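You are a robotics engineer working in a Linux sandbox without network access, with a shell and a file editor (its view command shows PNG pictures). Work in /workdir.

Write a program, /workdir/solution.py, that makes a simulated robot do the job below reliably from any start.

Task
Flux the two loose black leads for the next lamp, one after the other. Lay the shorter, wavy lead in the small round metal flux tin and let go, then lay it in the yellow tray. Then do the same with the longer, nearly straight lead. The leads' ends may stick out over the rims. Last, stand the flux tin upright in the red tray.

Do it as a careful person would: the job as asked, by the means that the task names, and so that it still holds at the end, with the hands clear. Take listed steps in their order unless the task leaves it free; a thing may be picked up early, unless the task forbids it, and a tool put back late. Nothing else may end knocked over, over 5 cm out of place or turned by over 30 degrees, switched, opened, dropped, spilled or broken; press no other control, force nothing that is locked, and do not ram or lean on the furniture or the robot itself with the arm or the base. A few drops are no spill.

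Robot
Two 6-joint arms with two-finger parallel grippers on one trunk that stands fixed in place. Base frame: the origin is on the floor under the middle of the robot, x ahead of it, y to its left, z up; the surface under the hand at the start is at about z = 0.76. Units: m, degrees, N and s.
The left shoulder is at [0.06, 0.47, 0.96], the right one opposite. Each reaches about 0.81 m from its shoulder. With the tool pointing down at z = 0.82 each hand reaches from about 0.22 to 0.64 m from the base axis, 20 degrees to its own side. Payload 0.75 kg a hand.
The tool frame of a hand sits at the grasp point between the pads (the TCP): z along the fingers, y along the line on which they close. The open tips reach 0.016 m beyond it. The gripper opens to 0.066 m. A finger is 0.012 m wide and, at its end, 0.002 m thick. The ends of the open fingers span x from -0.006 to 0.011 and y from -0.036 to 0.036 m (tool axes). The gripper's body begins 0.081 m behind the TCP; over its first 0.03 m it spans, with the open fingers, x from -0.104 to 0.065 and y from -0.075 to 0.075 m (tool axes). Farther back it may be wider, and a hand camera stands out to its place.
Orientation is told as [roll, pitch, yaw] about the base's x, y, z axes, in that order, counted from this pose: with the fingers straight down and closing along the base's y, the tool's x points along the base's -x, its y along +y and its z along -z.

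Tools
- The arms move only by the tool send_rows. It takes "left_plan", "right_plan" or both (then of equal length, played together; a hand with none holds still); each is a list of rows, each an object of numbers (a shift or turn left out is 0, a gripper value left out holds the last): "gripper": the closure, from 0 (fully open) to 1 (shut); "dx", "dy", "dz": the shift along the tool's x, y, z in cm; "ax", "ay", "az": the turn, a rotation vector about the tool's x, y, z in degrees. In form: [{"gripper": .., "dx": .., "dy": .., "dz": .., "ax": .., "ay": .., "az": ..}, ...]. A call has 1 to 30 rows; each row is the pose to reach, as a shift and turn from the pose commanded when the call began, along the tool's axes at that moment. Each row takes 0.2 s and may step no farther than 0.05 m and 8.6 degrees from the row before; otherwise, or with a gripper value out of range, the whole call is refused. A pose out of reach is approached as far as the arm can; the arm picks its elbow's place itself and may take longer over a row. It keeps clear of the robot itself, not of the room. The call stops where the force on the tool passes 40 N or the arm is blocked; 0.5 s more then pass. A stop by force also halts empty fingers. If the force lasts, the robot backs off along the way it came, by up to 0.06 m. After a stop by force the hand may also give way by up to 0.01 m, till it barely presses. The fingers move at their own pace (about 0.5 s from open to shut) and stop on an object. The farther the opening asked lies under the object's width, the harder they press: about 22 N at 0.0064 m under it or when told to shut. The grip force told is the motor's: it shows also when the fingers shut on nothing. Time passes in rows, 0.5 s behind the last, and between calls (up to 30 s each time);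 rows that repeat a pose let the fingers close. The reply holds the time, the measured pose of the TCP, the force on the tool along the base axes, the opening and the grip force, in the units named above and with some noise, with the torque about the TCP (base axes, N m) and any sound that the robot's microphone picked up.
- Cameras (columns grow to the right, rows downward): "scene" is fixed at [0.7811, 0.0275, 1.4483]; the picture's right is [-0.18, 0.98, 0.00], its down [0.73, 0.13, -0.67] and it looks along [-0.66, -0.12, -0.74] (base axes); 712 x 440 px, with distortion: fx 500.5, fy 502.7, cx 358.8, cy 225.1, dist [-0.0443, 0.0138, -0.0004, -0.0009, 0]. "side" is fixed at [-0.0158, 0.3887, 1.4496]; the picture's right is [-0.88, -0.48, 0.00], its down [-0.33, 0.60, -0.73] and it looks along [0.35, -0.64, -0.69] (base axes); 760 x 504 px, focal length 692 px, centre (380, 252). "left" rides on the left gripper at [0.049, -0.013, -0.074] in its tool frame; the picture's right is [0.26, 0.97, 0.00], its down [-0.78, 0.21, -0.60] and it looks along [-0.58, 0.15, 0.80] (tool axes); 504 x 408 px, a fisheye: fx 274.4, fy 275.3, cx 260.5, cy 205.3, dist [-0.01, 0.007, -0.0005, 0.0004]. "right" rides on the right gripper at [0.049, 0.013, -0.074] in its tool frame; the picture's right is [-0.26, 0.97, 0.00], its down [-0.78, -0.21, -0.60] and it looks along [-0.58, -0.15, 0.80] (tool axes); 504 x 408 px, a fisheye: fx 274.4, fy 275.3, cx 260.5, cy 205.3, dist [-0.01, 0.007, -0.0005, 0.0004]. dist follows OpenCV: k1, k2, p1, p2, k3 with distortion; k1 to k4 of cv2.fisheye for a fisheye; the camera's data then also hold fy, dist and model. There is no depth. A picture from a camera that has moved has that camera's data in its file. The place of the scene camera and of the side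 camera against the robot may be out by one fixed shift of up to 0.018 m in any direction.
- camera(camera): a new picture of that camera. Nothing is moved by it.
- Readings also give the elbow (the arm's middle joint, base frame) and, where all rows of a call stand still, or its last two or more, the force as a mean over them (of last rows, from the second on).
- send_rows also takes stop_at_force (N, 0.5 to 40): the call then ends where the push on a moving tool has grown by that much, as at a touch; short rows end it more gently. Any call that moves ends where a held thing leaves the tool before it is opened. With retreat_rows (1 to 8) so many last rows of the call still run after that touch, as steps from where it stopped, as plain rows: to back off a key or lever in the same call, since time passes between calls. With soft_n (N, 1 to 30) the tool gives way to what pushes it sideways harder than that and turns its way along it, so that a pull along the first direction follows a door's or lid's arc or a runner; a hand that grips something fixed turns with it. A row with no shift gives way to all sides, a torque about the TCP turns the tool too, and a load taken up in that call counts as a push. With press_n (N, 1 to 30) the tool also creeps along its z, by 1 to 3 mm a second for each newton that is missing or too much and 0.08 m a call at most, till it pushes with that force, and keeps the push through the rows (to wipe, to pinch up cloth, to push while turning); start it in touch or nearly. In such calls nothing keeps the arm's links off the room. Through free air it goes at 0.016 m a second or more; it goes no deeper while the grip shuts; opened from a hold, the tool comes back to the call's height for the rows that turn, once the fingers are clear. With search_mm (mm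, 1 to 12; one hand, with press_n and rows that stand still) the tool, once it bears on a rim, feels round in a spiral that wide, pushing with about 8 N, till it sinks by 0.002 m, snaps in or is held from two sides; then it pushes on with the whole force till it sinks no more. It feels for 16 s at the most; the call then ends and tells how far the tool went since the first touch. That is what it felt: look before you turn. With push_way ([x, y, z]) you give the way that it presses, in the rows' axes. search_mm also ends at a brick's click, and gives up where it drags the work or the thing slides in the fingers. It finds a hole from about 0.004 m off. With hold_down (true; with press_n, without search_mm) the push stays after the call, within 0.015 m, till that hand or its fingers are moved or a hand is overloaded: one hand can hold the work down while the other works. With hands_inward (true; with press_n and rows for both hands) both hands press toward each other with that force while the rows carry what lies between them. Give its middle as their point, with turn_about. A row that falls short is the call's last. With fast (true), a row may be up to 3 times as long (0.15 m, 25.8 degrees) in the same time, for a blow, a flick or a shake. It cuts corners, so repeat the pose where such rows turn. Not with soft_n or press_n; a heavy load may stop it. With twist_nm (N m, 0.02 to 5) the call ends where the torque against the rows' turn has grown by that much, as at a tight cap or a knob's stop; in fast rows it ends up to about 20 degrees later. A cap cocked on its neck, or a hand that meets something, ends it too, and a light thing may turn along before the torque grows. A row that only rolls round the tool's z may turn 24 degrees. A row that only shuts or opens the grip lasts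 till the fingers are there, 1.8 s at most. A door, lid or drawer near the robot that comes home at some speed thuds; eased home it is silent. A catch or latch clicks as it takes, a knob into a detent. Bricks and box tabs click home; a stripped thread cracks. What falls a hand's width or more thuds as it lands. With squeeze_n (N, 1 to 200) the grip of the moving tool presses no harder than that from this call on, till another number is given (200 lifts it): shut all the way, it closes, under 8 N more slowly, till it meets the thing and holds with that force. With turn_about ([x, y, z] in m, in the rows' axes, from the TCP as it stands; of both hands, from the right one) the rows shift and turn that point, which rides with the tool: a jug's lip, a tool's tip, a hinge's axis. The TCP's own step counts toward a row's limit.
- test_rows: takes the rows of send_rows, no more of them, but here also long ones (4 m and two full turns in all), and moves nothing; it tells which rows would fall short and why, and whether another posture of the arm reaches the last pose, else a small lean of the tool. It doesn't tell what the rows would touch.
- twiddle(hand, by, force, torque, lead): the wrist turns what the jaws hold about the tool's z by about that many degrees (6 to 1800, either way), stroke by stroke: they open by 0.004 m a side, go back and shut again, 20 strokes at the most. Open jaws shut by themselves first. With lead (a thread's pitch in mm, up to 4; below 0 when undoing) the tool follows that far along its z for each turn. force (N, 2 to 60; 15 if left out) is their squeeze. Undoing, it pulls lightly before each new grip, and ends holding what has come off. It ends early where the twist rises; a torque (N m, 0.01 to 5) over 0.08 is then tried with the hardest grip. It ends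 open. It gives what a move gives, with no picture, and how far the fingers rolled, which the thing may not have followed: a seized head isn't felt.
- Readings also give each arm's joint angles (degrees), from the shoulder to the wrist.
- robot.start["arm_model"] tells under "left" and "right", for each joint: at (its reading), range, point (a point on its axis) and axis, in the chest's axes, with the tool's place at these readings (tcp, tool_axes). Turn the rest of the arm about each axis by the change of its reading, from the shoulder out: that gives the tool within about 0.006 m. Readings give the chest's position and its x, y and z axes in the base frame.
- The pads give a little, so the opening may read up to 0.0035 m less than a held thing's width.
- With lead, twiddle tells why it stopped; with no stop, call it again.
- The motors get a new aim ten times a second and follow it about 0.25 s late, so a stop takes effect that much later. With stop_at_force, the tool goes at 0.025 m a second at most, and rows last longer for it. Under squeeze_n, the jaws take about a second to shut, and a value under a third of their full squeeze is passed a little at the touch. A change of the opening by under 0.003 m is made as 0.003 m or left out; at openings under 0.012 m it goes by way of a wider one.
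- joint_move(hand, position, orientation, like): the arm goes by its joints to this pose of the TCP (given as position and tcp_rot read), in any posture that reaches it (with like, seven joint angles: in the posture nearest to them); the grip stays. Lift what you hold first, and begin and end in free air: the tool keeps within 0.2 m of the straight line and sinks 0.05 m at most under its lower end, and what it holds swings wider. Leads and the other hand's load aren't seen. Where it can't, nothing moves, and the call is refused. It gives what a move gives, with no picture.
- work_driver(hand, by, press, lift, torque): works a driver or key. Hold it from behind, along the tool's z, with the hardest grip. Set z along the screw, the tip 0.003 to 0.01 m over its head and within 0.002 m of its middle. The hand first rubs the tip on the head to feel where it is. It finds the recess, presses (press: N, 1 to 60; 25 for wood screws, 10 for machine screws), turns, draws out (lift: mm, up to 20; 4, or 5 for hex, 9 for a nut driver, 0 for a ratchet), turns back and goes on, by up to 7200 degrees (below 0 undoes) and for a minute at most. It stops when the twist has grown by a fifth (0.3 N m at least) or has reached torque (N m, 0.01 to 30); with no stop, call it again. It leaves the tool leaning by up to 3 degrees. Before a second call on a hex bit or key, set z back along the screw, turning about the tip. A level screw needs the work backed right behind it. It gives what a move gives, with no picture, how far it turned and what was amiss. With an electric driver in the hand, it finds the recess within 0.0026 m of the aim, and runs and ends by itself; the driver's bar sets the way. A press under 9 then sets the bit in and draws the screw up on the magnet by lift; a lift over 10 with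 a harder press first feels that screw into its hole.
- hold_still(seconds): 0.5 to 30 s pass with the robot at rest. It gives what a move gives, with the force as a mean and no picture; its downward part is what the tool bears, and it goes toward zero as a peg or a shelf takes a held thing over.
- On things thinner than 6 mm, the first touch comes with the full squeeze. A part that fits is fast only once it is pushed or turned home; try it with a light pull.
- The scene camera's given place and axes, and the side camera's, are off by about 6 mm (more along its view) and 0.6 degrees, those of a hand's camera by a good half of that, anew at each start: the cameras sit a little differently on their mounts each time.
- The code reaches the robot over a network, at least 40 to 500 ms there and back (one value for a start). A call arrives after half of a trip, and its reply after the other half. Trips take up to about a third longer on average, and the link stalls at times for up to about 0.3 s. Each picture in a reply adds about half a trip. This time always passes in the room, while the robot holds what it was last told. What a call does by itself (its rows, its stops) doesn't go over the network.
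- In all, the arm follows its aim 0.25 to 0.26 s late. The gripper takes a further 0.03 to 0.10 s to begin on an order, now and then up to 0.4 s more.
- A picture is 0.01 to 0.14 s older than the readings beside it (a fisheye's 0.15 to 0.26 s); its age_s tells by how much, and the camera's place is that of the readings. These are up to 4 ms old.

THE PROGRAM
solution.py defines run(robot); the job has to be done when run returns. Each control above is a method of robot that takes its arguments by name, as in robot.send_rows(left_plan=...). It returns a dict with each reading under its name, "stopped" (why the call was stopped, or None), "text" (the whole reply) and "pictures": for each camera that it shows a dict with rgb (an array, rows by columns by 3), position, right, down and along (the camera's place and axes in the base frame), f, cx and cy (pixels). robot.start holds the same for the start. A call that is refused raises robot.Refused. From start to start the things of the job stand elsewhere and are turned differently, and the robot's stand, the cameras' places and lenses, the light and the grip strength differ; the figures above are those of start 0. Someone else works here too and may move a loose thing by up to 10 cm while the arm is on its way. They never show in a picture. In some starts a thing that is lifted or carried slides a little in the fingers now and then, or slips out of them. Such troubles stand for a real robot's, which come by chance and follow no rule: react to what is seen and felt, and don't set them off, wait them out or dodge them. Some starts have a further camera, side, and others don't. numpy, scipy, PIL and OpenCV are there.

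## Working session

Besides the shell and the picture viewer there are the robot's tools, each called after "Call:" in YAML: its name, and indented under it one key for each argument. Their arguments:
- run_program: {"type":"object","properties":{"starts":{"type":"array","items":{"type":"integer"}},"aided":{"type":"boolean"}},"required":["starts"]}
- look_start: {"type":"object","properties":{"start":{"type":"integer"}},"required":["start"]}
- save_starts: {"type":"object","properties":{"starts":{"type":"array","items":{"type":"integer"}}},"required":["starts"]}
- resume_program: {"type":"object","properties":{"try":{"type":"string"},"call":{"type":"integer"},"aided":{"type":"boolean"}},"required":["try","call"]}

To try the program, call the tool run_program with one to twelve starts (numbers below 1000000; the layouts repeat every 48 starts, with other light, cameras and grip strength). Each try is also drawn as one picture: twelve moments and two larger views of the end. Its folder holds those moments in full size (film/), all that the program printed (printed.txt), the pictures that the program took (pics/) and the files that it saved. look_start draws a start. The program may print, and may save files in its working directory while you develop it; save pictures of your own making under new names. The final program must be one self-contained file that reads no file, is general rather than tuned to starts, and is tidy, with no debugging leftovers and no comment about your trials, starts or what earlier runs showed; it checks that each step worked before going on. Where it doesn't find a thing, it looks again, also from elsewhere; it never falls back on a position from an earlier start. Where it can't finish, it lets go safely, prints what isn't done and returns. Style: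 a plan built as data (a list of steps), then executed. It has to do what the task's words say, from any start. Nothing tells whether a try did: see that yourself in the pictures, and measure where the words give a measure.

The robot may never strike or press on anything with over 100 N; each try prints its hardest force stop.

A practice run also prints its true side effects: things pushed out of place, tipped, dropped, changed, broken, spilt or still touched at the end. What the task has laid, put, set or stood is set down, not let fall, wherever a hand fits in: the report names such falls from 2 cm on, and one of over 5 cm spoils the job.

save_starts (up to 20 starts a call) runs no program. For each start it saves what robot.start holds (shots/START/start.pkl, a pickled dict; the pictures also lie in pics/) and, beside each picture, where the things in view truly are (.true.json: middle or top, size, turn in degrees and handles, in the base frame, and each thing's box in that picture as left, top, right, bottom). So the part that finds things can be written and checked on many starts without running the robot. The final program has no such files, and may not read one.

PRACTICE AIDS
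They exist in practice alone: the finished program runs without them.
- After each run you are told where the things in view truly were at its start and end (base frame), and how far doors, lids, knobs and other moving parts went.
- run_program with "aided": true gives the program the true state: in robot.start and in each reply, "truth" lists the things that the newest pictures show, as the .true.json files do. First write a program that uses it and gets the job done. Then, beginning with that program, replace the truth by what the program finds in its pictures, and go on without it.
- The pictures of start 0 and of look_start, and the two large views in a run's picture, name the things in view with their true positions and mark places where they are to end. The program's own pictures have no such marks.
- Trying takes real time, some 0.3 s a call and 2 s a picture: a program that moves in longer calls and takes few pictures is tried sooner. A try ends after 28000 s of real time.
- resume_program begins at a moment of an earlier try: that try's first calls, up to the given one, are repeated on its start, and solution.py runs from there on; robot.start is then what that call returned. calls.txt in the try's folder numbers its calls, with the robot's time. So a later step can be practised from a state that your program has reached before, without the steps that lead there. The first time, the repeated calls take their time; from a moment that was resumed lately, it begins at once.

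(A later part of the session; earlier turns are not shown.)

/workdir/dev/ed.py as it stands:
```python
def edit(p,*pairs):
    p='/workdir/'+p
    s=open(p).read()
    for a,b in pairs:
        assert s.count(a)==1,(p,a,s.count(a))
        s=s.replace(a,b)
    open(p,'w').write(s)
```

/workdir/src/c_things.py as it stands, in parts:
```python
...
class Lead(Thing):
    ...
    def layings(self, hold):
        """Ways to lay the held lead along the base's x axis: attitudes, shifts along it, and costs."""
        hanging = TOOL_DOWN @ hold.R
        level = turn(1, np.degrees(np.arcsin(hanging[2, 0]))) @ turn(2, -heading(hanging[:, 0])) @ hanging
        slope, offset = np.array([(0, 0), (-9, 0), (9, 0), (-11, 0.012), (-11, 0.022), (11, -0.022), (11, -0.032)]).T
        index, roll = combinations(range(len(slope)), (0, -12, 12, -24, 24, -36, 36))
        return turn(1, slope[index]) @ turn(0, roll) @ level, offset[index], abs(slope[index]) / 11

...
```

```bash
cd /workdir && cat src/d_arm.py src/e_choose.py
```

```text
# ---------------------------------------------------------------- the arms

class Arm:
    """One arm. Its soft joints sag and stop short of their aim, and every move makes up for that."""
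    LINKS = (0.3059, 0.3, 0.2)
    LONGEST_REACH, LOWEST_SHOULDER = 0.574, 68.0
    JOINT_LIMITS = np.array([170.0, 100.0, 170.0, 100.0, 120.0, 170.0])
    PLAY = np.array([0.13, 1.1, 0.42, 0.1, 0.25, 0.22])
    OPEN, STIFFNESS = 0.066, 3000.0
    ROW = ("dx", "dy", "dz", "ax", "ay", "az")

    def __init__(self, robot, side):
        self.robot, self.side = robot, side
        outward = 1 if side == "left" else -1
        self.shoulder = np.array([0.06, 0.47 * outward, 0.96])
        self.parking = Pose(np.array([0.3, 0.35 * outward, 1.0]), TOOL_DOWN)
        self.read(robot.start)
        self.command, self.free_push = self.pose, 0.0
        self.lag = {1: -self.PLAY.copy(), -1: self.PLAY.copy()}
        self.eye_shift = camera_shift(robot.start["pictures"][side], self.pose, self.width)

    def read(self, reply):
        attitude = Rotation.from_euler("xyz", reply[f"{self.side}_tcp_rot"], degrees=True).as_matrix()
        self.pose = Pose(np.array(reply[f"{self.side}_position"]), attitude @ TOOL_DOWN)
        self.push = reply[f"{self.side}_wrist_force"][2]
        self.width = reply[f"{self.side}_width"]

    def view_of(self, picture):
        view = View(picture)
        view.eye += self.pose.R @ self.eye_shift
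        for side in (-1, 1):
            view.hide(self.pose.apply(on_finger(np.vstack([FINGER_OUTLINE, FINGER_CORNERS]), side, self.width)))
        return view

    def look(self):
        return self.view_of(self.robot.camera(camera=self.side)["pictures"][self.side])

    def wrist(self, pose):
        """The wrist's heading, distance and height from the shoulder."""
        wrist = pose.p - self.LINKS[2] * pose.R[..., 2] - self.shoulder
        return heading(wrist), length(wrist[..., :2]), wrist[..., 2]

    def joints(self, pose):
        upper, fore, _ = self.LINKS
        swing, out, up = self.wrist(pose)
        elbow = np.arccos(np.clip((out ** 2 + up ** 2 - upper ** 2 - fore ** 2) / (2 * upper * fore), -1, 1))
        lift = np.arctan2(out, up) - np.arctan2(fore * np.sin(elbow), upper + fore * np.cos(elbow))
        m = (turn(2, swing) @ turn(1, np.degrees(lift + elbow))).swapaxes(-1, -2) @ pose.R
        return np.stack([swing, *np.degrees([lift, elbow, np.arctan2(m[..., 1, 2], m[..., 0, 2]),
                                             np.arccos(np.clip(m[..., 2, 2], -1, 1)),
                                             np.arctan2(m[..., 2, 1], -m[..., 2, 0])])], -1)

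    def forward(self, q):
        upper = turn(2, q[0]) @ turn(1, q[1])
        fore = upper @ turn(1, q[2])
        hand = fore @ turn(2, q[3]) @ turn(1, q[4]) @ turn(2, q[5])
        return Pose(self.shoulder + np.dot(self.LINKS, [upper[:, 2], fore[:, 2], hand[:, 2]]), hand)

    def spare_reach(self, pose):
        upper, fore, _ = self.LINKS
        _, out, up = self.wrist(pose)
        elbow = upper * turn(1, self.LOWEST_SHOULDER)[:, 2]
        farthest = np.minimum(elbow[0] + np.sqrt(fore ** 2 - np.clip(up - elbow[2], -fore, 0) ** 2),
                              np.sqrt(np.maximum(self.LONGEST_REACH ** 2 - up ** 2, 0)))
        return farthest - out

    def within_reach(self, pose):
        return pose.shifted(min(self.spare_reach(pose), 0) * turn(2, self.wrist(pose)[0])[:, 0])

    def strain(self, poses):
        """The cost of poses: for leaning, for nearing the arm's limits and for turning the hand to get there."""
        q, spare = self.joints(poses), self.spare_reach(poses)
        lean = np.degrees(np.arccos(np.clip(-poses.R[..., 2, 2], -1, 1)))
        beyond = (spare < 0) | (abs(q) > self.JOINT_LIMITS).any(-1) | (q[..., 4] < 15) | (lean > 46)
        return (IMPOSSIBLE * beyond + (lean / 15) ** 2 + 6 * ramp(-spare, -0.03, 0) ** 2
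                + 3 * ramp(abs(q[..., 5]), 145, 170) + abs(q[..., 5] - self.joints(self.pose)[5]) / 120)

    def sag(self, pose):
        return np.array([0, max(0, 4 * (self.wrist(pose)[1] - 0.34)), 0, 0, 0, 0])

    def send(self, aims, opening=None):
        legs = zip((self.command, *aims), aims)
        poses = [pose for start, aim in legs for pose in self.way(start, aim, 1.65) or [aim]]
        for first in range(0, len(poses), 30):
            rows = []
            for pose in poses[first:first + 30]:
                step = self.command.inverse() @ pose
                rows.append(dict(zip(self.ROW, np.r_[100 * step.p, spin_of(step.R)].tolist())))
                if opening is not None:
                    rows[-1]["gripper"] = 1 - opening / self.OPEN
            reply = self.robot.send_rows(**{f"{self.side}_plan": rows})
            self.read(reply)
            self.command = self.pose if reply["stopped"] else pose
            if reply["stopped"]:
                raise Failed(f"the {self.side} arm was stopped: {reply['stopped']}")

    def way(self, start, goal, stride=1.0):
        """Poses on the straight line to a goal; the hand turns the way round that its wrist allows."""
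        change = self.joints(goal) - self.joints(start)
        twist = change[0] - change[5]
        twist += wrap(heading(goal.R[:, 1]) - heading(start.R[:, 1]) - twist)
        tilt = spin_of(turn(2, -twist) @ goal.R @ start.R.T)
        count = int(np.ceil(max(length(goal.p - start.p) / 0.02, np.hypot(twist, length(tilt)) / 5) / stride - 1e-6))
        return [Pose(start.p + part * (goal.p - start.p), turn(2, part * twist) @ spin(part * tilt) @ start.R)
                for part in np.arange(1, count + 1) / max(count, 1)]

    def follow(self, way, opening=None):
        """Goes through the poses, each joint's aim leading it by its lag, and learns these lags."""
        first = q = self.joints(self.pose)
        lead, direction, aims = wrap(self.joints(self.command) - q), np.zeros(6), []
        for pose in map(self.within_reach, way or [self.pose]):
            change = wrap(self.joints(pose) - q)
            q = q + change
            direction = np.where(abs(change) > 0.02, np.sign(change), direction)
            lead = np.where(direction == 0, lead, -self.sag(pose) - np.where(direction > 0, self.lag[1], self.lag[-1]))
            aims.append(self.forward(q + lead))
        self.send(aims + 2 * aims[-1:], opening)
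        error = np.clip(wrap(self.joints(self.pose) - q), -0.6, 0.6) * (direction * (q - first) > 0.1)
        for sign in (1, -1):
            self.lag[sign] += error * np.where(direction == sign, 0.6, 0.3)

    def move(self, *goals, opening=None):
        legs = zip((self.pose, *goals), goals)
        self.follow([pose for start, goal in legs for pose in self.way(start, goal)], opening)

    def grip(self, opening):
        self.send([self.command] * 4, opening)

    def sink(self, depth):
        """Goes on downward in small steps, and tells whether a touch ended that early; it then stops pressing."""
        end, self.free_push, held_back, touched = self.pose.p[2] - depth, abs(self.push), 0.0, False
        while not touched and self.pose.p[2] > end + 0.0007:
            before = self.pose.p[2]
            step = min(0.002, before - end + 0.0003)
            self.send([self.command.raised(-step)] * 2)
            held_back = max(0.0, held_back + step - (before - self.pose.p[2]) - 0.0003)
            touched = self.push > self.free_push + (3.5 if held_back > 0.002 else 5.5) or held_back > 0.007
            if held_back < 0.001 and not touched:
                self.free_push += 0.5 * (abs(self.push) - self.free_push)
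        if touched or held_back > 0.002:
            self.send([self.command.raised(held_back)] * 2)
            self.ease()
        return touched

    def ease(self):
        """Backs off till the push that is read is hardly more than the joints' friction gave in free air."""
        for _ in range(5):
            if self.push > self.free_push + 2:
                self.send([self.command.raised((self.push - self.free_push) / self.STIFFNESS)] * 2)

    def park(self):
        if length(self.pose.p - self.parking.p) > 0.03:
            self.move(self.parking, opening=self.OPEN)


# ---------------------------------------------------------------- choosing where the hand goes

HAND_BODY = np.array([[-0.104, -0.035, -0.081], [-0.104, 0.035, -0.081], [0.065, -0.03, -0.074], [0.065, 0.03, -0.074],
                      [-0.04, -0.075, -0.081], [-0.04, 0.075, -0.081], [0.02, -0.075, -0.081], [0.02, 0.075, -0.081]])
FINGER = np.vstack([FINGERTIP * [1, 0, 1], FINGERTIP + [0, 0.002, 0]] + [
    FINGERTIP + [x, min(0.002 + 0.5 * up, 0.03), -up]
    for up in (0.004, 0.009, 0.015, 0.022, 0.03, 0.04, 0.056, 0.072)
    for x in np.linspace(-0.005 - 0.38 * up, 0.005 + 0.17 * up, 3)])
AJAR, NARROW, WIDE = 0.01, 0.014, 0.022
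NEAR, FAR = 0.003, 0.008
SIDESTEP = 0.022


def fingers(*openings, part=FINGER):
    return np.vstack([on_finger(part, side, opening) for opening in openings for side in (-1, 1)])


def rise_needed(points, obstacles, margin, radii=0.0):
    """How far sets of points have to rise to clear the fixed things and the obstacles."""
    top = np.where(points[..., 0] < PLATE_EDGE + margin, PLATE_TOP, BENCH)
    for obstacle in (FarCorners, *obstacles):
        outside, rim, floor = obstacle.walls(points)
        top = np.maximum(top, np.where(outside > margin, BENCH, np.where(outside > -margin, rim, floor)))
    return (top + radii - points[..., 2]).max(-1)


def wall_distance(points, obstacles):
    """How near sets of points come to the obstacles' walls, from the side or from above."""
    walls = (obstacle.walls(points) for obstacle in (FarCorners, *obstacles))
    return np.min([np.hypot(outside, np.maximum(points[..., 2] - rim, 0)) for outside, rim, _ in walls], (0, -1))


def pose_cost(arm, poses):
    """The arm's strain, and a cost for bringing the hand's body low, above all where tall equipment may stand."""
    x, y, z = np.moveaxis(poses.apply(HAND_BODY), -1, 0)
    room = (z - np.where(x < PLATE_EDGE + 0.02, PLATE_TOP, BENCH + 0.035)).min(-1)
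    astray = np.maximum(ramp(x, 0.55, 0.62) * ramp(-z, -0.88, -0.82), ramp(abs(y), 0.36, 0.43) * ramp(-z, -0.94, -0.9))
    return arm.strain(poses) + IMPOSSIBLE * (room < 0.008) + 5 * ramp(-room, -0.025, -0.008) + 12 * astray.max(-1)


@dataclass
class Choice:
    cost: float
    arm: Arm = None
    tool: Pose = None
    opening: float = 0.0
    grounded: bool = False


def best_viewpoint(arm, point, yaws, height):
    """A pose from which the hand's camera sees all round a point, with the fingers at that height over it."""
    yaw, lean = combinations(yaws, (0, 10, 20, 30, 40))
    outward = turn(2, heading(point - arm.shoulder))
    attitudes = outward @ turn(1, -lean) @ outward.T @ turn(2, yaw) @ TOOL_DOWN
    poses = Pose(point - attitudes @ (FINGERTIP + [-0.025, 0, height]), attitudes)
    outline = np.vstack([fingers(Arm.OPEN + 2 * SIDESTEP), HAND_BODY])
    rise = np.maximum(rise_needed(poses.apply(outline), [], 0.02) + 0.015, 0)
    poses = poses.raised(rise)
    cost = pose_cost(arm, poses) + 50 * rise
    return Choice(cost.min(), arm, poses[cost.argmin()])


def possible_grips(arm, thing, obstacles, leads):
    """For each way of leaning the hand, the best place to pinch the thing, with the fingertips clear of rims."""
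    anchors, tangents, up, anchor_cost = thing.anchors()
    anchor_cost += sum(3 * (length(anchors - thing.pose.apply(miss)) < 0.01) for miss in thing.misses)
    anchor_cost += sum(12 * ramp(-lead.walls(anchors)[0], -0.02, -0.01) for lead in leads)
    bite = thing.BITE + thing.deeper
    sideways = unit(np.cross(up, tangents))
    frames = np.stack([np.cross(sideways, up), sideways, np.broadcast_to(up, sideways.shape)], -1)
    choices = []
    for pitch, roll, flip in product(range(-30, 31, 10), thing.ROLLS, (1, -1)):
        z = -(frames @ turn(0, roll) @ turn(1, pitch))[..., 2]
        y = flip * unit(np.cross(z, tangents))
        attitudes = np.stack([np.cross(y, z), y, z], -1)
        deepest = Pose(anchors + bite * z - attitudes @ FINGERTIP, attitudes)
        options = []
        for opening, opening_cost in ((WIDE, 0), (NARROW, 3)):
            closing = opening, opening / 2, 0.0
            points = deepest.apply(fingers(*closing))
            floor, near, far = (rise_needed(points, obstacles, margin) for margin in (0.0, NEAR, FAR))
            poses = deepest.raised(np.clip(near, 0, bite))
            to_wall = wall_distance(poses.apply(fingers(*closing, part=FINGER[:5])), obstacles)
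            cost = (pose_cost(arm, poses) + anchor_cost + opening_cost + 8 * (z * tangents).sum(-1) ** 2
                    + 12 * ramp(-to_wall, -FAR, -0.002) ** 2
                    + 6 * (ramp(near, 0, bite) - ramp(floor, 0, bite)) + 5 * ramp(far - bite, -0.0012, 0.001)
                    + 30 * ramp(near - bite, -0.0012, 0.001) + 1000 * np.maximum(near - bite, 0))
            best = cost.argmin()
            options.append(Choice(cost[best], arm, poses[best], opening, floor[best] > -0.002))
        choices.append(min(options, key=lambda choice: choice.cost))
    return choices


def best_release(arm, thing, hold, target, obstacles):
    """Where to open the hand, so that the held thing lies as deep and as centrally in the target as it can."""
    attitudes, offsets, cost = thing.layings(hold)
    index, yaw = combinations(range(len(cost)), range(0, 360, 10))
    attitudes, offsets = turn(2, yaw) @ attitudes[index], offsets[index]
    lying = Pose(target.pose.p + offsets[:, None] * turn(2, yaw)[..., 0] - attitudes @ thing.centre, attitudes)
    cost = cost[index] + (offsets / target.ROOM) ** 2
    keep = arm.strain((lying @ hold.inverse()).raised(0.02)) + cost < IMPOSSIBLE
    if not keep.any():
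        return Choice(IMPOSSIBLE)
    lying, cost = lying[keep], cost[keep]
    tools = lying @ hold.inverse()
    body, tips = lying.apply(thing.body[::2]), tools.apply(fingers(NARROW))
    near, far = (np.maximum(rise_needed(body, obstacles, margin, thing.radii[::2]),
                            rise_needed(tips, obstacles, margin, NEAR)) for margin in (NEAR, FAR))
    others = [obstacle for obstacle in obstacles if obstacle is not target]
    crowded = rise_needed(body * [1, 1, 0], others, 0.015) > BENCH
    tools = tools.raised(near)
    cost += (pose_cost(arm, tools) + 150 * (near + far + 0.1) + 5 * ramp(near, -0.008, -0.002) + 2 * crowded
             + 6 * ramp(-body[..., 0].min(-1), -0.25, -0.2))
    best = cost.argmin()
    tool = tools[best]
    roomy = rise_needed(tool.apply(fingers(WIDE)), obstacles, FAR) < 0
    return Choice(cost[best], arm, tool, WIDE if roomy else NARROW, thing.STANDS)


def best_grip(arms, thing, target, obstacles, leads):
    """The grip that is best for both taking the thing, clear of other leads, and laying it in the target."""
    best = Choice(IMPOSSIBLE)
    grips = [grip for arm in arms for grip in possible_grips(arm, thing, obstacles, leads)]
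    for grip in sorted(grips, key=lambda choice: choice.cost):
        if grip.cost + 8 > best.cost:
            break
        grip.cost += best_release(grip.arm, thing, grip.tool.inverse() @ thing.pose, target, obstacles).cost
        best = min(best, grip, key=lambda choice: choice.cost)
    return best
```

```bash
cd /workdir && cat src/f_job.py
```

```text
# ---------------------------------------------------------------- doing the job

@dataclass
class Step:
    thing: object
    target: object

    def __str__(self):
        return f"the {self.thing.name} into the {self.target.name}"


class Job:
    ATTEMPTS = 8
    EMPTY, FIRM, THICKEST = 0.0002, 0.0012, 0.009
    LEEWAY, WIDE_LEEWAY = 0.12, 0.3
    CARRY_HEIGHT, FREE_HEIGHT = BENCH + 0.036, BENCH + 0.065
    SEARCH_POINTS = [(0.3, -0.02), (0.3, -0.18), (0.3, -0.32), (0.45, -0.28), (0.46, -0.12), (0.46, 0.05), (0.44, 0.2),
                     (0.3, 0.16)]

    def __init__(self, robot, leads, containers):
        self.robot, self.leads, self.containers = robot, leads, containers
        self.troubles = (Failed, robot.Refused)
        self.arms = [Arm(robot, side) for side in ("left", "right")]
        self.arm, self.load, self.hold = None, None, None
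        self.in_doubt = list(containers)
        pictures = robot.start["pictures"]
        self.fixed_cameras = [name for name in ("scene", "side") if name in pictures]
        views = [View(pictures[name]) for name in self.fixed_cameras]
        views += [arm.view_of(pictures[arm.side]) for arm in self.arms]
        for thing in containers + leads:
            thing.pose = next(iter(self.sight(thing, views)), None)

    def obstacles(self, thing=None):
        return [container for container in self.containers if container is not thing and container.pose is not None]

    def other_leads(self, thing):
        return [lead for lead in self.leads if lead is not thing and lead.pose is not None]

    def engage(self, arm):
        if arm is not self.arm:
            for other in self.arms:
                if other is not arm:
                    other.park()
            self.arm = arm

    def clear_hands(self):
        for arm in self.arms:
            arm.park()
        self.arm = None

    def cleared(self, way):
        """Poses shifted off the base plate and raised, till the hand and its load pass over everything."""
        outline, height = fingers(Arm.OPEN), self.FREE_HEIGHT
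        if self.load is not None:
            body = self.hold.apply(self.load.body)
            drooping = body + np.outer(length(body - FINGERTIP), [0, 0, self.load.DROOP])
            outline, height = np.vstack([fingers(0.0), drooping]), self.CARRY_HEIGHT
        leads, shifts = self.other_leads(self.load), []
        for pose in way:
            x, _, z = pose.apply(outline).min(0)
            shift = np.array([max(PLATE_EDGE + 0.016 - x, 0), 0, 0])
            over = rise_needed(pose.apply(np.vstack([outline, HAND_BODY])) + shift, leads, 0.015) + 0.01
            shifts.append(shift + max(height - z, over, 0) * UP)
        return [pose.shifted(np.max(shifts[max(i - 1, 0):i + 2], 0)) for i, pose in enumerate(way)]

    def across(self, goal):
        return self.cleared([self.arm.pose] + self.arm.way(self.arm.pose, goal, stride=0.9))

    def travel(self, goal, opening=Arm.OPEN):
        """Takes the empty hand up, across and down."""
        self.arm.move(*self.across(goal), goal, opening=opening)

    # ---- finding

    def overview(self):
        return [View(self.robot.camera(camera=name)["pictures"][name]) for name in self.fixed_cameras]

    @staticmethod
    def sight(thing, views, leeway=0.17):
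        """Rough poses of a thing, the likeliest first. Places on which cameras agree count most."""
        sightings = [thing.find(view, WORK_AREA) for view in views]
        sightings = sorted((s for s in sightings if s.quality > thing.GOOD - leeway and s.seen > 0.25
                            and FarCorners.walls(s.pose.p)[0] > 0), key=Sighting.worth, reverse=True)
        places = []
        while sightings:
            same = [s for s in sightings if length(s.pose.p - sightings[0].pose.p) < 0.06]
            sightings = [s for s in sightings if length(s.pose.p - same[0].pose.p) >= 0.06]
            weights = [s.worth() ** 4 for s in same]
            places.append((sum(weights), Pose(np.average([s.pose.p for s in same], 0, weights), same[0].pose.R)))
        return [pose for _, pose in sorted(places, key=lambda place: -place[0])]

    def likely_places(self, thing):
        """Where the fixed cameras see a thing, then where a search with the hands does."""
        self.clear_hands()
        yield from self.sight(thing, self.overview())
        for x, y in self.SEARCH_POINTS:
            self.travel(self.viewpoint(self.arms, np.array([x, y, BENCH]), np.arange(0, 360, 15), 0.14))
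            yield from self.sight(thing, [self.arm.look()])

    def viewpoint(self, arms, point, yaws, height):
        """Engages the arm that sees a point best, and gives the pose from which it does."""
        choice = min((best_viewpoint(arm, point, yaws, height) for arm in arms),
                     key=lambda choice: choice.cost + 5 * (choice.arm is not self.arm))
        self.engage(choice.arm)
        return choice.tool

    def close_look(self, thing):
        """The hand's view of a thing, put right in height where the tin's size tells, and the error in that height."""
        view = self.arm.look()
        rise = sum(container.seeming_rise(view, thing.pose.p) for container in self.obstacles())
        view.eye -= rise * UP
        return view, rise

    def glance(self, view):
        """Takes the poses of the containers that a close view shows well."""
        for container in self.obstacles(self.load):
            sighting = container.find(view, box_around(container.pose.p, 0.12))
            stayed = length(sighting.pose.p - container.pose.p) < 0.03
            if sighting.quality > container.GOOD + (0 if stayed else 0.15) and sighting.seen > 0.45:
                container.pose = sighting.pose

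    def inspect(self, thing, arms, leeway):
        """Measures a thing from close by, if need be from two sides; tells whether it was near its supposed place."""
        other_side = None
        for _ in range(4):
            supposed = thing.pose
            tool = self.viewpoint(arms, supposed.p, thing.view_yaws() if other_side is None else other_side, 0.07)
            views = []
            for sidestep in (SIDESTEP, -SIDESTEP) if thing.STEREO else (0,):
                self.travel(tool.shifted(sidestep * tool.R[:, 1]))
                views.insert(0, self.close_look(thing)[0])
            self.glance(views[0])
            sighting = thing.examine(views, self.obstacles(thing))
            if sighting.quality > thing.GOOD - leeway and sighting.seen > 0.3:
                thing.pose = sighting.pose
                if sighting.seen > 0.6 and length(thing.pose.p - supposed.p) < 0.04:
                    return True
            elif sighting.quality > thing.GOOD - self.WIDE_LEEWAY and other_side is None:
                other_side = heading(tool.R[:, 1]) + np.array([70, 90, 110])
            else:
                break
        return False

    def locate(self, thing):
        """Has a hand measure a thing, wherever it is; a search that finds nothing is made once more."""
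        if thing.pose is not None and self.inspect(thing, self.arms, self.LEEWAY):
            return
        for leeway in (0.0, self.LEEWAY):
            for thing.pose in self.likely_places(thing):
                if self.inspect(thing, self.arms, leeway):
                    return
        thing.pose = None
        raise Lost(f"the {thing.name} is nowhere to be seen")

    def free_spot(self, thing, near):
        """The roomiest place in the middle of the bench, close to a point."""
        x, y = combinations(np.arange(0.29, 0.46, 0.01), np.arange(-0.25, 0.16, 0.01))
        points = np.c_[x, y, np.full_like(x, BENCH)]
        room = np.min([np.full_like(x, 0.05)] + [obstacle.walls(points)[0] for obstacle in self.obstacles(thing)], 0)
        return FreeSpot(Pose(points[(room - 0.15 * length(points - near)).argmax()], np.eye(3)))

    # ---- handling

    @staticmethod
    def moved_along(tool, before, after):
        """A pose of the tool, moved on the level as a thing has been."""
        rotation = turn(2, wrap(heading(after.R[:, 0]) - heading(before.R[:, 0]), 180))
        return Pose(before.p + (after.p - before.p) * [1, 1, 0] + rotation @ (tool.p - before.p), rotation @ tool.R)

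    def choose_grip(self, thing, target):
        """A grip, as measured by the hand that is to make it."""
        grip = best_grip(self.arms, thing, target, self.obstacles(thing), self.other_leads(thing))
        if grip.arm not in (None, self.arm):
            if not self.inspect(thing, [grip.arm], self.LEEWAY):
                raise Failed(f"the {thing.name} isn't where it was")
            grip = best_grip([grip.arm], thing, target, self.obstacles(thing), self.other_leads(thing))
        return grip

    def take(self, thing, grip):
        arm, before = self.arm, thing.pose
        above = grip.tool.raised(0.04)
        roomy = rise_needed(above.apply(fingers(Arm.OPEN)), self.obstacles(), 0.015) < -FAR
        self.travel(above, Arm.OPEN if roomy else grip.opening)
        view, rise = self.close_look(thing)
        sighting = thing.follow(view)
        if sighting.quality < thing.GOOD - self.WIDE_LEEWAY or length(sighting.pose.p - before.p) > 0.02:
            raise Failed(f"the {thing.name} isn't where it was")
        thing.pose = sighting.pose
        tool = self.moved_along(grip.tool, before, thing.pose).raised(rise)
        arm.grip(grip.opening)
        arm.move(tool.raised(0.02))
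        arm.move(tool.raised(0.01))
        if arm.sink(arm.pose.p[2] - tool.p[2] + 0.012 * grip.grounded) and grip.grounded:
            arm.grip(AJAR)
            arm.ease()
            arm.sink(0.006)
        arm.grip(0.0)
        self.load, self.hold = thing, grip.tool.inverse() @ before
        if not self.FIRM < arm.width < self.THICKEST:
            thing.note_miss(self.hold.inverse().apply(FINGERTIP), too_shallow=arm.width <= self.EMPTY)
        self.check_load(self.FIRM)
        thing.note_lift()
        self.carry(arm.pose)

    def check_load(self, least_width=EMPTY):
        thing = self.load
        thing.pose = self.arm.pose @ self.hold
        if not least_width < self.arm.width < self.THICKEST:
            self.load = None
            raise Failed(f"the {thing.name} isn't in the fingers")

    def carry(self, goal):
        """Carries the load low over everything, till it hangs over a goal."""
        self.arm.move(*self.across(goal))
        self.check_load()

    def choose_release(self, target):
        release = best_release(self.arm, self.load, self.hold, target, self.obstacles(self.load))
        if release.cost >= IMPOSSIBLE:
            raise Failed(f"the {self.arm.side} hand can't reach where the {self.load.name} has to go")
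        return release

    def deliver(self, target):
        """Takes the load to its target, which is measured once more on arrival, and lays it in."""
        for tolerance in (0.015, 0.02, 0.025, 0.03):
            release, before = self.choose_release(target), target.pose
            self.carry(release.tool.shifted(-0.03 * release.tool.R[:, 0] * [1, 1, 0]))
            view = self.arm.look()
            if self.load.STANDS:
                view.hide(self.load.pose.apply(self.load.body))
            self.glance(view)
            sighting = target.follow(view)
            if sighting.quality < target.GOOD or sighting.seen < 0.3:
                target.pose = next(iter(self.sight(target, self.overview(), 0.0)), target.pose)
                continue
            target.pose = sighting.pose
            if length(target.pose.p - before.p) < tolerance:
                release.tool = self.moved_along(release.tool, before, target.pose)
                return self.lay_down(release)
        raise Failed(f"the {target.name} isn't where it was")

    def lay_down(self, release):
        arm = self.arm
        self.carry(release.tool)
        arm.move(release.tool.raised(0.009))
        arm.sink(arm.pose.p[2] - release.tool.p[2] + (0.012 if release.grounded else -0.001))
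        self.check_load()
        self.load.lifted = False
        self.load = None
        self.withdraw(release.opening)

    def withdraw(self, opening):
        self.arm.grip(opening)
        back = self.arm.pose.shifted(-0.02 * self.arm.pose.R[:, 2])
        self.arm.move(back, back.raised(max(0.0, self.FREE_HEIGHT + 0.03 - back.p[2])))

    def transfer(self, thing, target):
        """Takes a thing to its target, or, where no hand reaches both, to a place between them."""
        grip = self.choose_grip(thing, target)
        if grip.arm is not None:
            self.take(thing, grip)
            return self.deliver(target)
        spot = self.free_spot(thing, (thing.pose.p + target.pose.p) / 2)
        grip = self.choose_grip(thing, spot)
        if grip.arm is None:
            raise Failed(f"no hand reaches the {thing.name}")
        self.take(thing, grip)
        self.lay_down(self.choose_release(spot))

    def set_down(self):
        if self.load is not None:
            self.check_load()
            self.lay_down(self.choose_release(self.free_spot(self.load, self.arm.pose.p)))

    def draw_back(self):
        self.load = None
        if self.arm is not None and self.arm.pose.p[2] < self.FREE_HEIGHT + 0.02:
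            self.withdraw(max(self.arm.width, NARROW))

    def attempt(self, *actions):
        """Does each of the actions as far as it goes."""
        for action in actions:
            try:
                action()
            except self.troubles as trouble:
                print(f"While letting go: {trouble}.")

    def perform(self, step):
        """Goes on till the thing is seen to lie in its target, and tells whether that came about.

        What has merely fallen into its target is taken up again and set down.
        """
        thing, target = step.thing, step.target
        for attempt in range(self.ATTEMPTS + 1):
            try:
                while self.in_doubt:
                    self.locate(self.in_doubt.pop(0))
                self.locate(thing)
                if thing.lies_in(target) and (not thing.lifted or attempt > self.ATTEMPTS // 2):
                    return True
                if attempt < self.ATTEMPTS:
                    self.transfer(thing, target)
            except self.troubles as trouble:
                print(f"Taking {step}: {trouble}.")
                self.in_doubt = list(self.containers)
                self.attempt(self.set_down, self.draw_back)
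                if isinstance(trouble, Lost):
                    break
        return False


def run(robot):
    wavy = Lead("wavy lead", [
        [-70.3, 1.0, 2.9], [-59.1, -3.4, 0.8], [-46.6, -8.2, -0.9], [-29.9, -12.7, -1.2], [-15.7, -13.4, -1.0],
        [-1.8, -10.7, 0.2], [11.9, -4.8, 1.4], [19.7, 1.9, 0.8], [22.9, 9.6, -0.8], [28.4, 15.1, -1.4],
        [40.5, 14.5, -1.3], [51.1, 9.9, 1.2], [57.4, 6.8, 3.1], [67.6, 1.0, 5.0]],
        balance_mm=(5, -1, 0), resting_rolls=(0, 180))
    straight = Lead("straight lead", [
        [-89.5, -4.1, -0.6], [-66.9, -1.1, -0.8], [-37.2, 2.3, -1.0], [-11.4, 3.7, -1.1], [14.2, 3.7, -1.2],
        [40.6, 2.1, -1.1], [63.2, -0.6, -0.3], [73.3, -1.9, 0.3], [89.5, -4.1, 1.1]],
        balance_mm=(9, 3, -1), resting_rolls=(0, 55, 90, 125, 180))
    tin, yellow_tray, red_tray = Tin("flux tin"), Tray("yellow tray", hue=48), Tray("red tray", hue=2)
    plan = [
        Step(wavy, tin),
        Step(wavy, yellow_tray),
        Step(straight, tin),
        Step(straight, yellow_tray),
        Step(tin, red_tray),
    ]
    job = Job(robot, [wavy, straight], [tin, yellow_tray, red_tray])
    undone = list(plan)
    while undone and job.perform(undone[0]):
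        undone.pop(0)
    if not undone:
        lasting = list({step.thing: step for step in plan}.values())[:-1]
        undone = [step for step in lasting if not job.perform(step)]
    job.attempt(*(arm.park for arm in job.arms))
    print("Not done: " + "; ".join(map(str, undone)) + "." if undone else "All done.")
```

```bash
cd /workdir/dev && cat ed.py && python - <<'E'
from ed import edit
import os
os.chdir('/workdir')
edit('src/c_things.py',
('''        """Ways to lay the held lead along the base's x axis: attitudes, shifts along it, and costs."""
''','''        """Ways to lay the held lead along the base's x axis: attitudes, shifts along it, and costs.

        Where there is room for the shift, it is best laid sloping, with one end down inside the target.
        """
'''),
('''        slope, offset = np.array([(0, 0), (-9, 0), (9, 0), (-11, 0.012), (-11, 0.022), (11, -0.022), (11, -0.032)]).T
''','''        slope, offset, cost = np.array([(0, 0, 0), (-9, 0, 1), (9, 0, 1), (-11, 0.012, -1.5), (-11, 0.022, -1.5),
                                        (11, -0.022, -1.5), (11, -0.032, -1.5)]).T
'''),
('''offset[index], abs(slope[index]) / 11''','''offset[index], cost[index]'''))
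E
cd /workdir && sh dev/build.sh && awk 'length>120' src/[a-y]_*.py; cat dev/audit.py; cat src/z_debug.py
```

```text
def edit(p,*pairs):
    p='/workdir/'+p
    s=open(p).read()
    for a,b in pairs:
        assert s.count(a)==1,(p,a,s.count(a))
        s=s.replace(a,b)
    open(p,'w').write(s)
1489 solution.py
import sys,glob,pickle,re,numpy as np
N={'wavy lead':'threaded housing wire','straight lead':'connector lead','flux tin':'flux tin','yellow tray':'yellow parts tray','red tray':'red scrap tray'}
for d in sorted(glob.glob('/workdir/runs/'+sys.argv[1]+'*')):
    V={e['id']:e for e in pickle.load(open(d+'/views.pkl','rb'))}
    out=[]; last={}; known={}; step=None; ev=''
    for line in open(d+'/log.txt'):
        m=re.search(r'STEP the (\w+).* into the (\w+)',line)
        if m: step=m.groups(); out.append(f'\n  {step[0][0]}>{step[1][0]}:')
        if ' take ' in line: out.append('T'+line.split(' take ')[1][0])
        if ' lay ' in line: out.append('L')
        if 'FAILED' in line: out.append('!'+line.split('FAILED')[1].strip().replace('the ','').replace(' lead','')[:22]+'!')
        if 'thud' in line: out.append('THUD')
        m=re.search(r'(v\d+) (examine|follow) (\w+ \w+) q(\S+)',line)
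        if m:
            t=V[m[1]]['truth']
            if float(m[4])<0.75: out.append(f'{m[1]}q{m[4]}')
            for n in ('flux tin','yellow tray','red tray'):
                if N[n] in t:
                    c=np.array(t[N[n]]['centre'])
                    if n in last and np.linalg.norm(c-last[n])>0.0045 and not (n=='flux tin' and step[0]=='flux'): out.append(f'[{m[1]} {n[0]} moved {np.linalg.norm(c-last[n])*1000:.0f}]')
                    last[n]=c
            known.update(t)
        if 'result True' in line and known:
            a=known.get({'wavy':N['wavy lead'],'straight':N['straight lead'],'flux':'flux tin'}[step[0]]); b=known.get({'flux':'flux tin','yellow':N['yellow tray'],'red':N['red tray']}[step[1]])
            if a and b: out.append(f"ok d{np.linalg.norm(np.subtract(a['centre'],b['centre'])[:2])*1000:.0f} z{a['centre'][2]*1000-760:.0f}({a['foot_top_z'][0]*1000-760:.0f}..{a['foot_top_z'][1]*1000-760:.0f})")
    s=' '.join(out); parts=s.split('\n')
    print(d.split('/')[-1],'|'.join(p.strip() for p in parts[1:]))


# ---- development logging (not part of the final program)
import pickle as _pk, time as _time, traceback as _tb
np.set_printoptions(suppress=True, linewidth=220, precision=4)
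_S = dict(robot=None, truth={}, n=0, t=0.0, calls=0, pics=0, views=[], job=None)
_NAMES = {'wavy lead': 'threaded housing wire', 'straight lead': 'connector lead', 'flux tin': 'flux tin', 'yellow tray': 'yellow parts tray', 'red tray': 'red scrap tray'}
def _log(*a):
    with open('log.txt', 'a') as f: print(f"[{_S['calls']:3d} {_S['t']:5.1f}]", *a, file=f)
def _ps(p): return f"({p.p[0]*1000:.0f},{p.p[1]*1000:.0f},{p.p[2]*1000:.1f}) rpy{Rotation.from_matrix(p.R).as_euler('xyz', degrees=True).round(0)}"
def _ts(p): return _ps(Pose(p.p, p.R @ TOOL_DOWN))
def _tr(th):
    t = _S['truth'].get(_NAMES.get(th.name))
    return '' if t is None else f"TRUE {(np.array(t['centre'])*1000).round(0)} yaw {t.get('yaw')} tilt {t.get('tilt')} z {t.get('foot_top_z')}"
class _Robot:
    def __init__(self, r): self._r = r; self.start = r.start; self.Refused = r.Refused; self._note(r.start)
    def _note(self, reply):
        _S['t'] = reply.get('t', _S['t'])
        if reply.get('pictures'): _S['truth'] = {t['name']: t for t in reply.get('truth') or []}
    def __getattr__(self, name):
        f = getattr(self._r, name)
        def g(**kw):
            reply = f(**kw); _S['calls'] += 1; self._note(reply)
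            if name == 'camera': _S['pics'] += 1
            if name == 'send_rows':
                extra = [k for k in reply if not k.startswith(('left_', 'right_', 'chest')) and k not in ('t', 'text', 'stopped', 'pictures', 'truth') and 'joints allow' not in k]
                if extra or reply['stopped'] or 'short' in reply['text']: _log('   REPLY', reply['stopped'], {k: reply[k] for k in extra})
            return reply
        return g
def _draw(view, thing, pose, tag):
    im = np.ascontiguousarray(np.asarray(view.lens['rgb'])[:, :, ::-1])
    if view.fisheye:
        cs, _ = cv2.findContours((view.clear > 0.5).astype(np.uint8), cv2.RETR_LIST, cv2.CHAIN_APPROX_SIMPLE); cv2.drawContours(im, cs, -1, (255, 128, 0), 1)
    for th, po, col in [(c, c.pose, (255, 255, 0)) for c in _S['job'].containers if c.pose is not None and c is not thing] + [(thing, pose, (0, 255, 0))]:
        if isinstance(th, Tray):
            pts = np.c_[np.array([[1, 1], [1, -1], [-1, -1], [-1, 1], [1, 1]]) * th.HALF, np.zeros(5)]; pts = np.vstack([np.linspace(a, b, 10) for a, b in zip(pts, pts[1:])])
        else: pts = th.body[:48:2] if isinstance(th, Tin) else th.body[::4]
        for p in view.project(po.apply(pts)):
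            if np.all(abs(p) < 5000): cv2.circle(im, (int(round(p[0])), int(round(p[1]))), 1, col, -1)
    _S['n'] += 1; name = f"v{_S['n']:02d}"
    cv2.putText(im, f'{name} {tag}', (4, 16), 0, 0.5, (0, 255, 255), 2); cv2.imwrite(name + '.jpg', im, [cv2.IMWRITE_JPEG_QUALITY, 92])
    return name
def _pack(v): return dict(lens={k: x for k, x in v.lens.items() if k != 'rgb'}, png=cv2.imencode('.png', np.asarray(v.lens['rgb']))[1], eye=v.eye, clear=np.packbits(v.clear > 0.5))
def _wrap_seeing(cls, name):
    f = getattr(cls, name)
    def g(self, views, *a):
        t0 = _time.process_time(); before = self.pose; s = f(self, views, *a); vs = views if isinstance(views, list) else [views]
        n = _draw(vs[0], self, s.pose, f'{name} {self.name} q{s.quality:.2f} s{s.seen:.2f}')
        _S['views'].append(dict(id=n, kind=name, thing=self.name, before=(before.p, before.R), after=(s.pose.p, s.pose.R), views=[_pack(v) for v in vs], truth=_S['truth'],
                                containers={c.name: (c.pose.p, c.pose.R) for c in _S['job'].containers if c.pose is not None}))
        _log(f'  {n} {name} {self.name} q{s.quality:.2f} s{s.seen:.2f} {_ps(s.pose)} d{((s.pose.p-before.p)*1000).round(0)} {_time.process_time()-t0:.1f}s', _tr(self))
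        return s
    setattr(cls, name, g)
for _c in (Lead, Container):
    for _n in ('examine', 'follow'): _wrap_seeing(_c, _n)
def _wrap(cls, name, pre=None, post=None):
    f = getattr(cls, name)
    def g(self, *a, **k):
        if pre: pre(self, *a, **k)
        r = f(self, *a, **k)
        if post: post(self, r, *a, **k)
        return r
    setattr(cls, name, g)
def _follow_post(arm, r, way, opening=None):
    if way:
        e = (arm.pose.p - way[-1].p) * 1000
        if length(e) > 3: _log(f'   move {arm.side[0]} n={len(way)} err {e.round(1)} at {_ts(arm.pose)} q{arm.joints(arm.pose).round(0)}')
_wrap(Arm, 'follow', post=_follow_post)
_trace = []
_wrap(Arm, 'send', post=lambda a, r, *x, **k: _trace.append(f'{a.pose.p[2]*1000:.1f}/{a.push:.0f}'))
_wrap(Arm, 'sink', pre=lambda a, d: (_trace.clear(), _trace.append(f'{a.pose.p[2]*1000:.1f}/{a.push:.0f}')), post=lambda a, r, d: _log(f'   sink {d*1000:.0f} touch={r} tipz={a.pose.apply(FINGERTIP)[2]*1000:.1f}', ' '.join(_trace)))
_wrap(Arm, 'grip', post=lambda a, r, o: _log(f'   grip {o} -> {a.width} push {a.push} z {a.pose.p[2]*1000:.1f}'))
_wrap(Job, 'perform', pre=lambda j, s: _log(f'STEP {s}'), post=lambda j, r, s: _log(f' result {r}'))
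_wrap(Job, 'take', pre=lambda j, th, g: _log(f' take {g.arm.side} cost {g.cost:.1f} {_ts(g.tool)} open {g.opening} grounded {g.grounded} anchor {((th.pose.inverse() @ g.tool).apply(FINGERTIP)*1000).round(0)}'))
_wrap(Job, 'lay_down', pre=lambda j, r: _log(f' lay cost {r.cost:.1f} {_ts(r.tool)} open {r.opening} thing {_ps(r.tool @ j.hold)} width {j.arm.width}'))
_wrap(Job, '__init__', pre=lambda j, *a: _S.update(job=j), post=lambda j, r, robot, leads, cs: [_log(f'start {t.name}', None if t.pose is None else _ps(t.pose)) for t in leads + cs])
_wrap(Job, 'check_load', pre=lambda j, *a: j.arm.width < 0.002 and _log(f'   thin {j.arm.width}'))
_wrap(Job, 'close_look', post=lambda j, r, th: r[1] and _log(f'   rise {r[1]*1000:.1f}'))
_finit = Failed.__init__
def _failed(self, *a): _finit(self, *a); _log(' FAILED', *a)
Failed.__init__ = _failed
_run = run
def run(robot):
    t0 = _time.time()
    try: _run(_Robot(robot))
    except Exception: _log(_tb.format_exc()); raise
    finally:
        _pk.dump(_S['views'], open('views.pkl', 'wb')); print(f"calls {_S['calls']} pics {_S['pics']} t {_S['t']} real {_time.time()-t0:.0f}")
```

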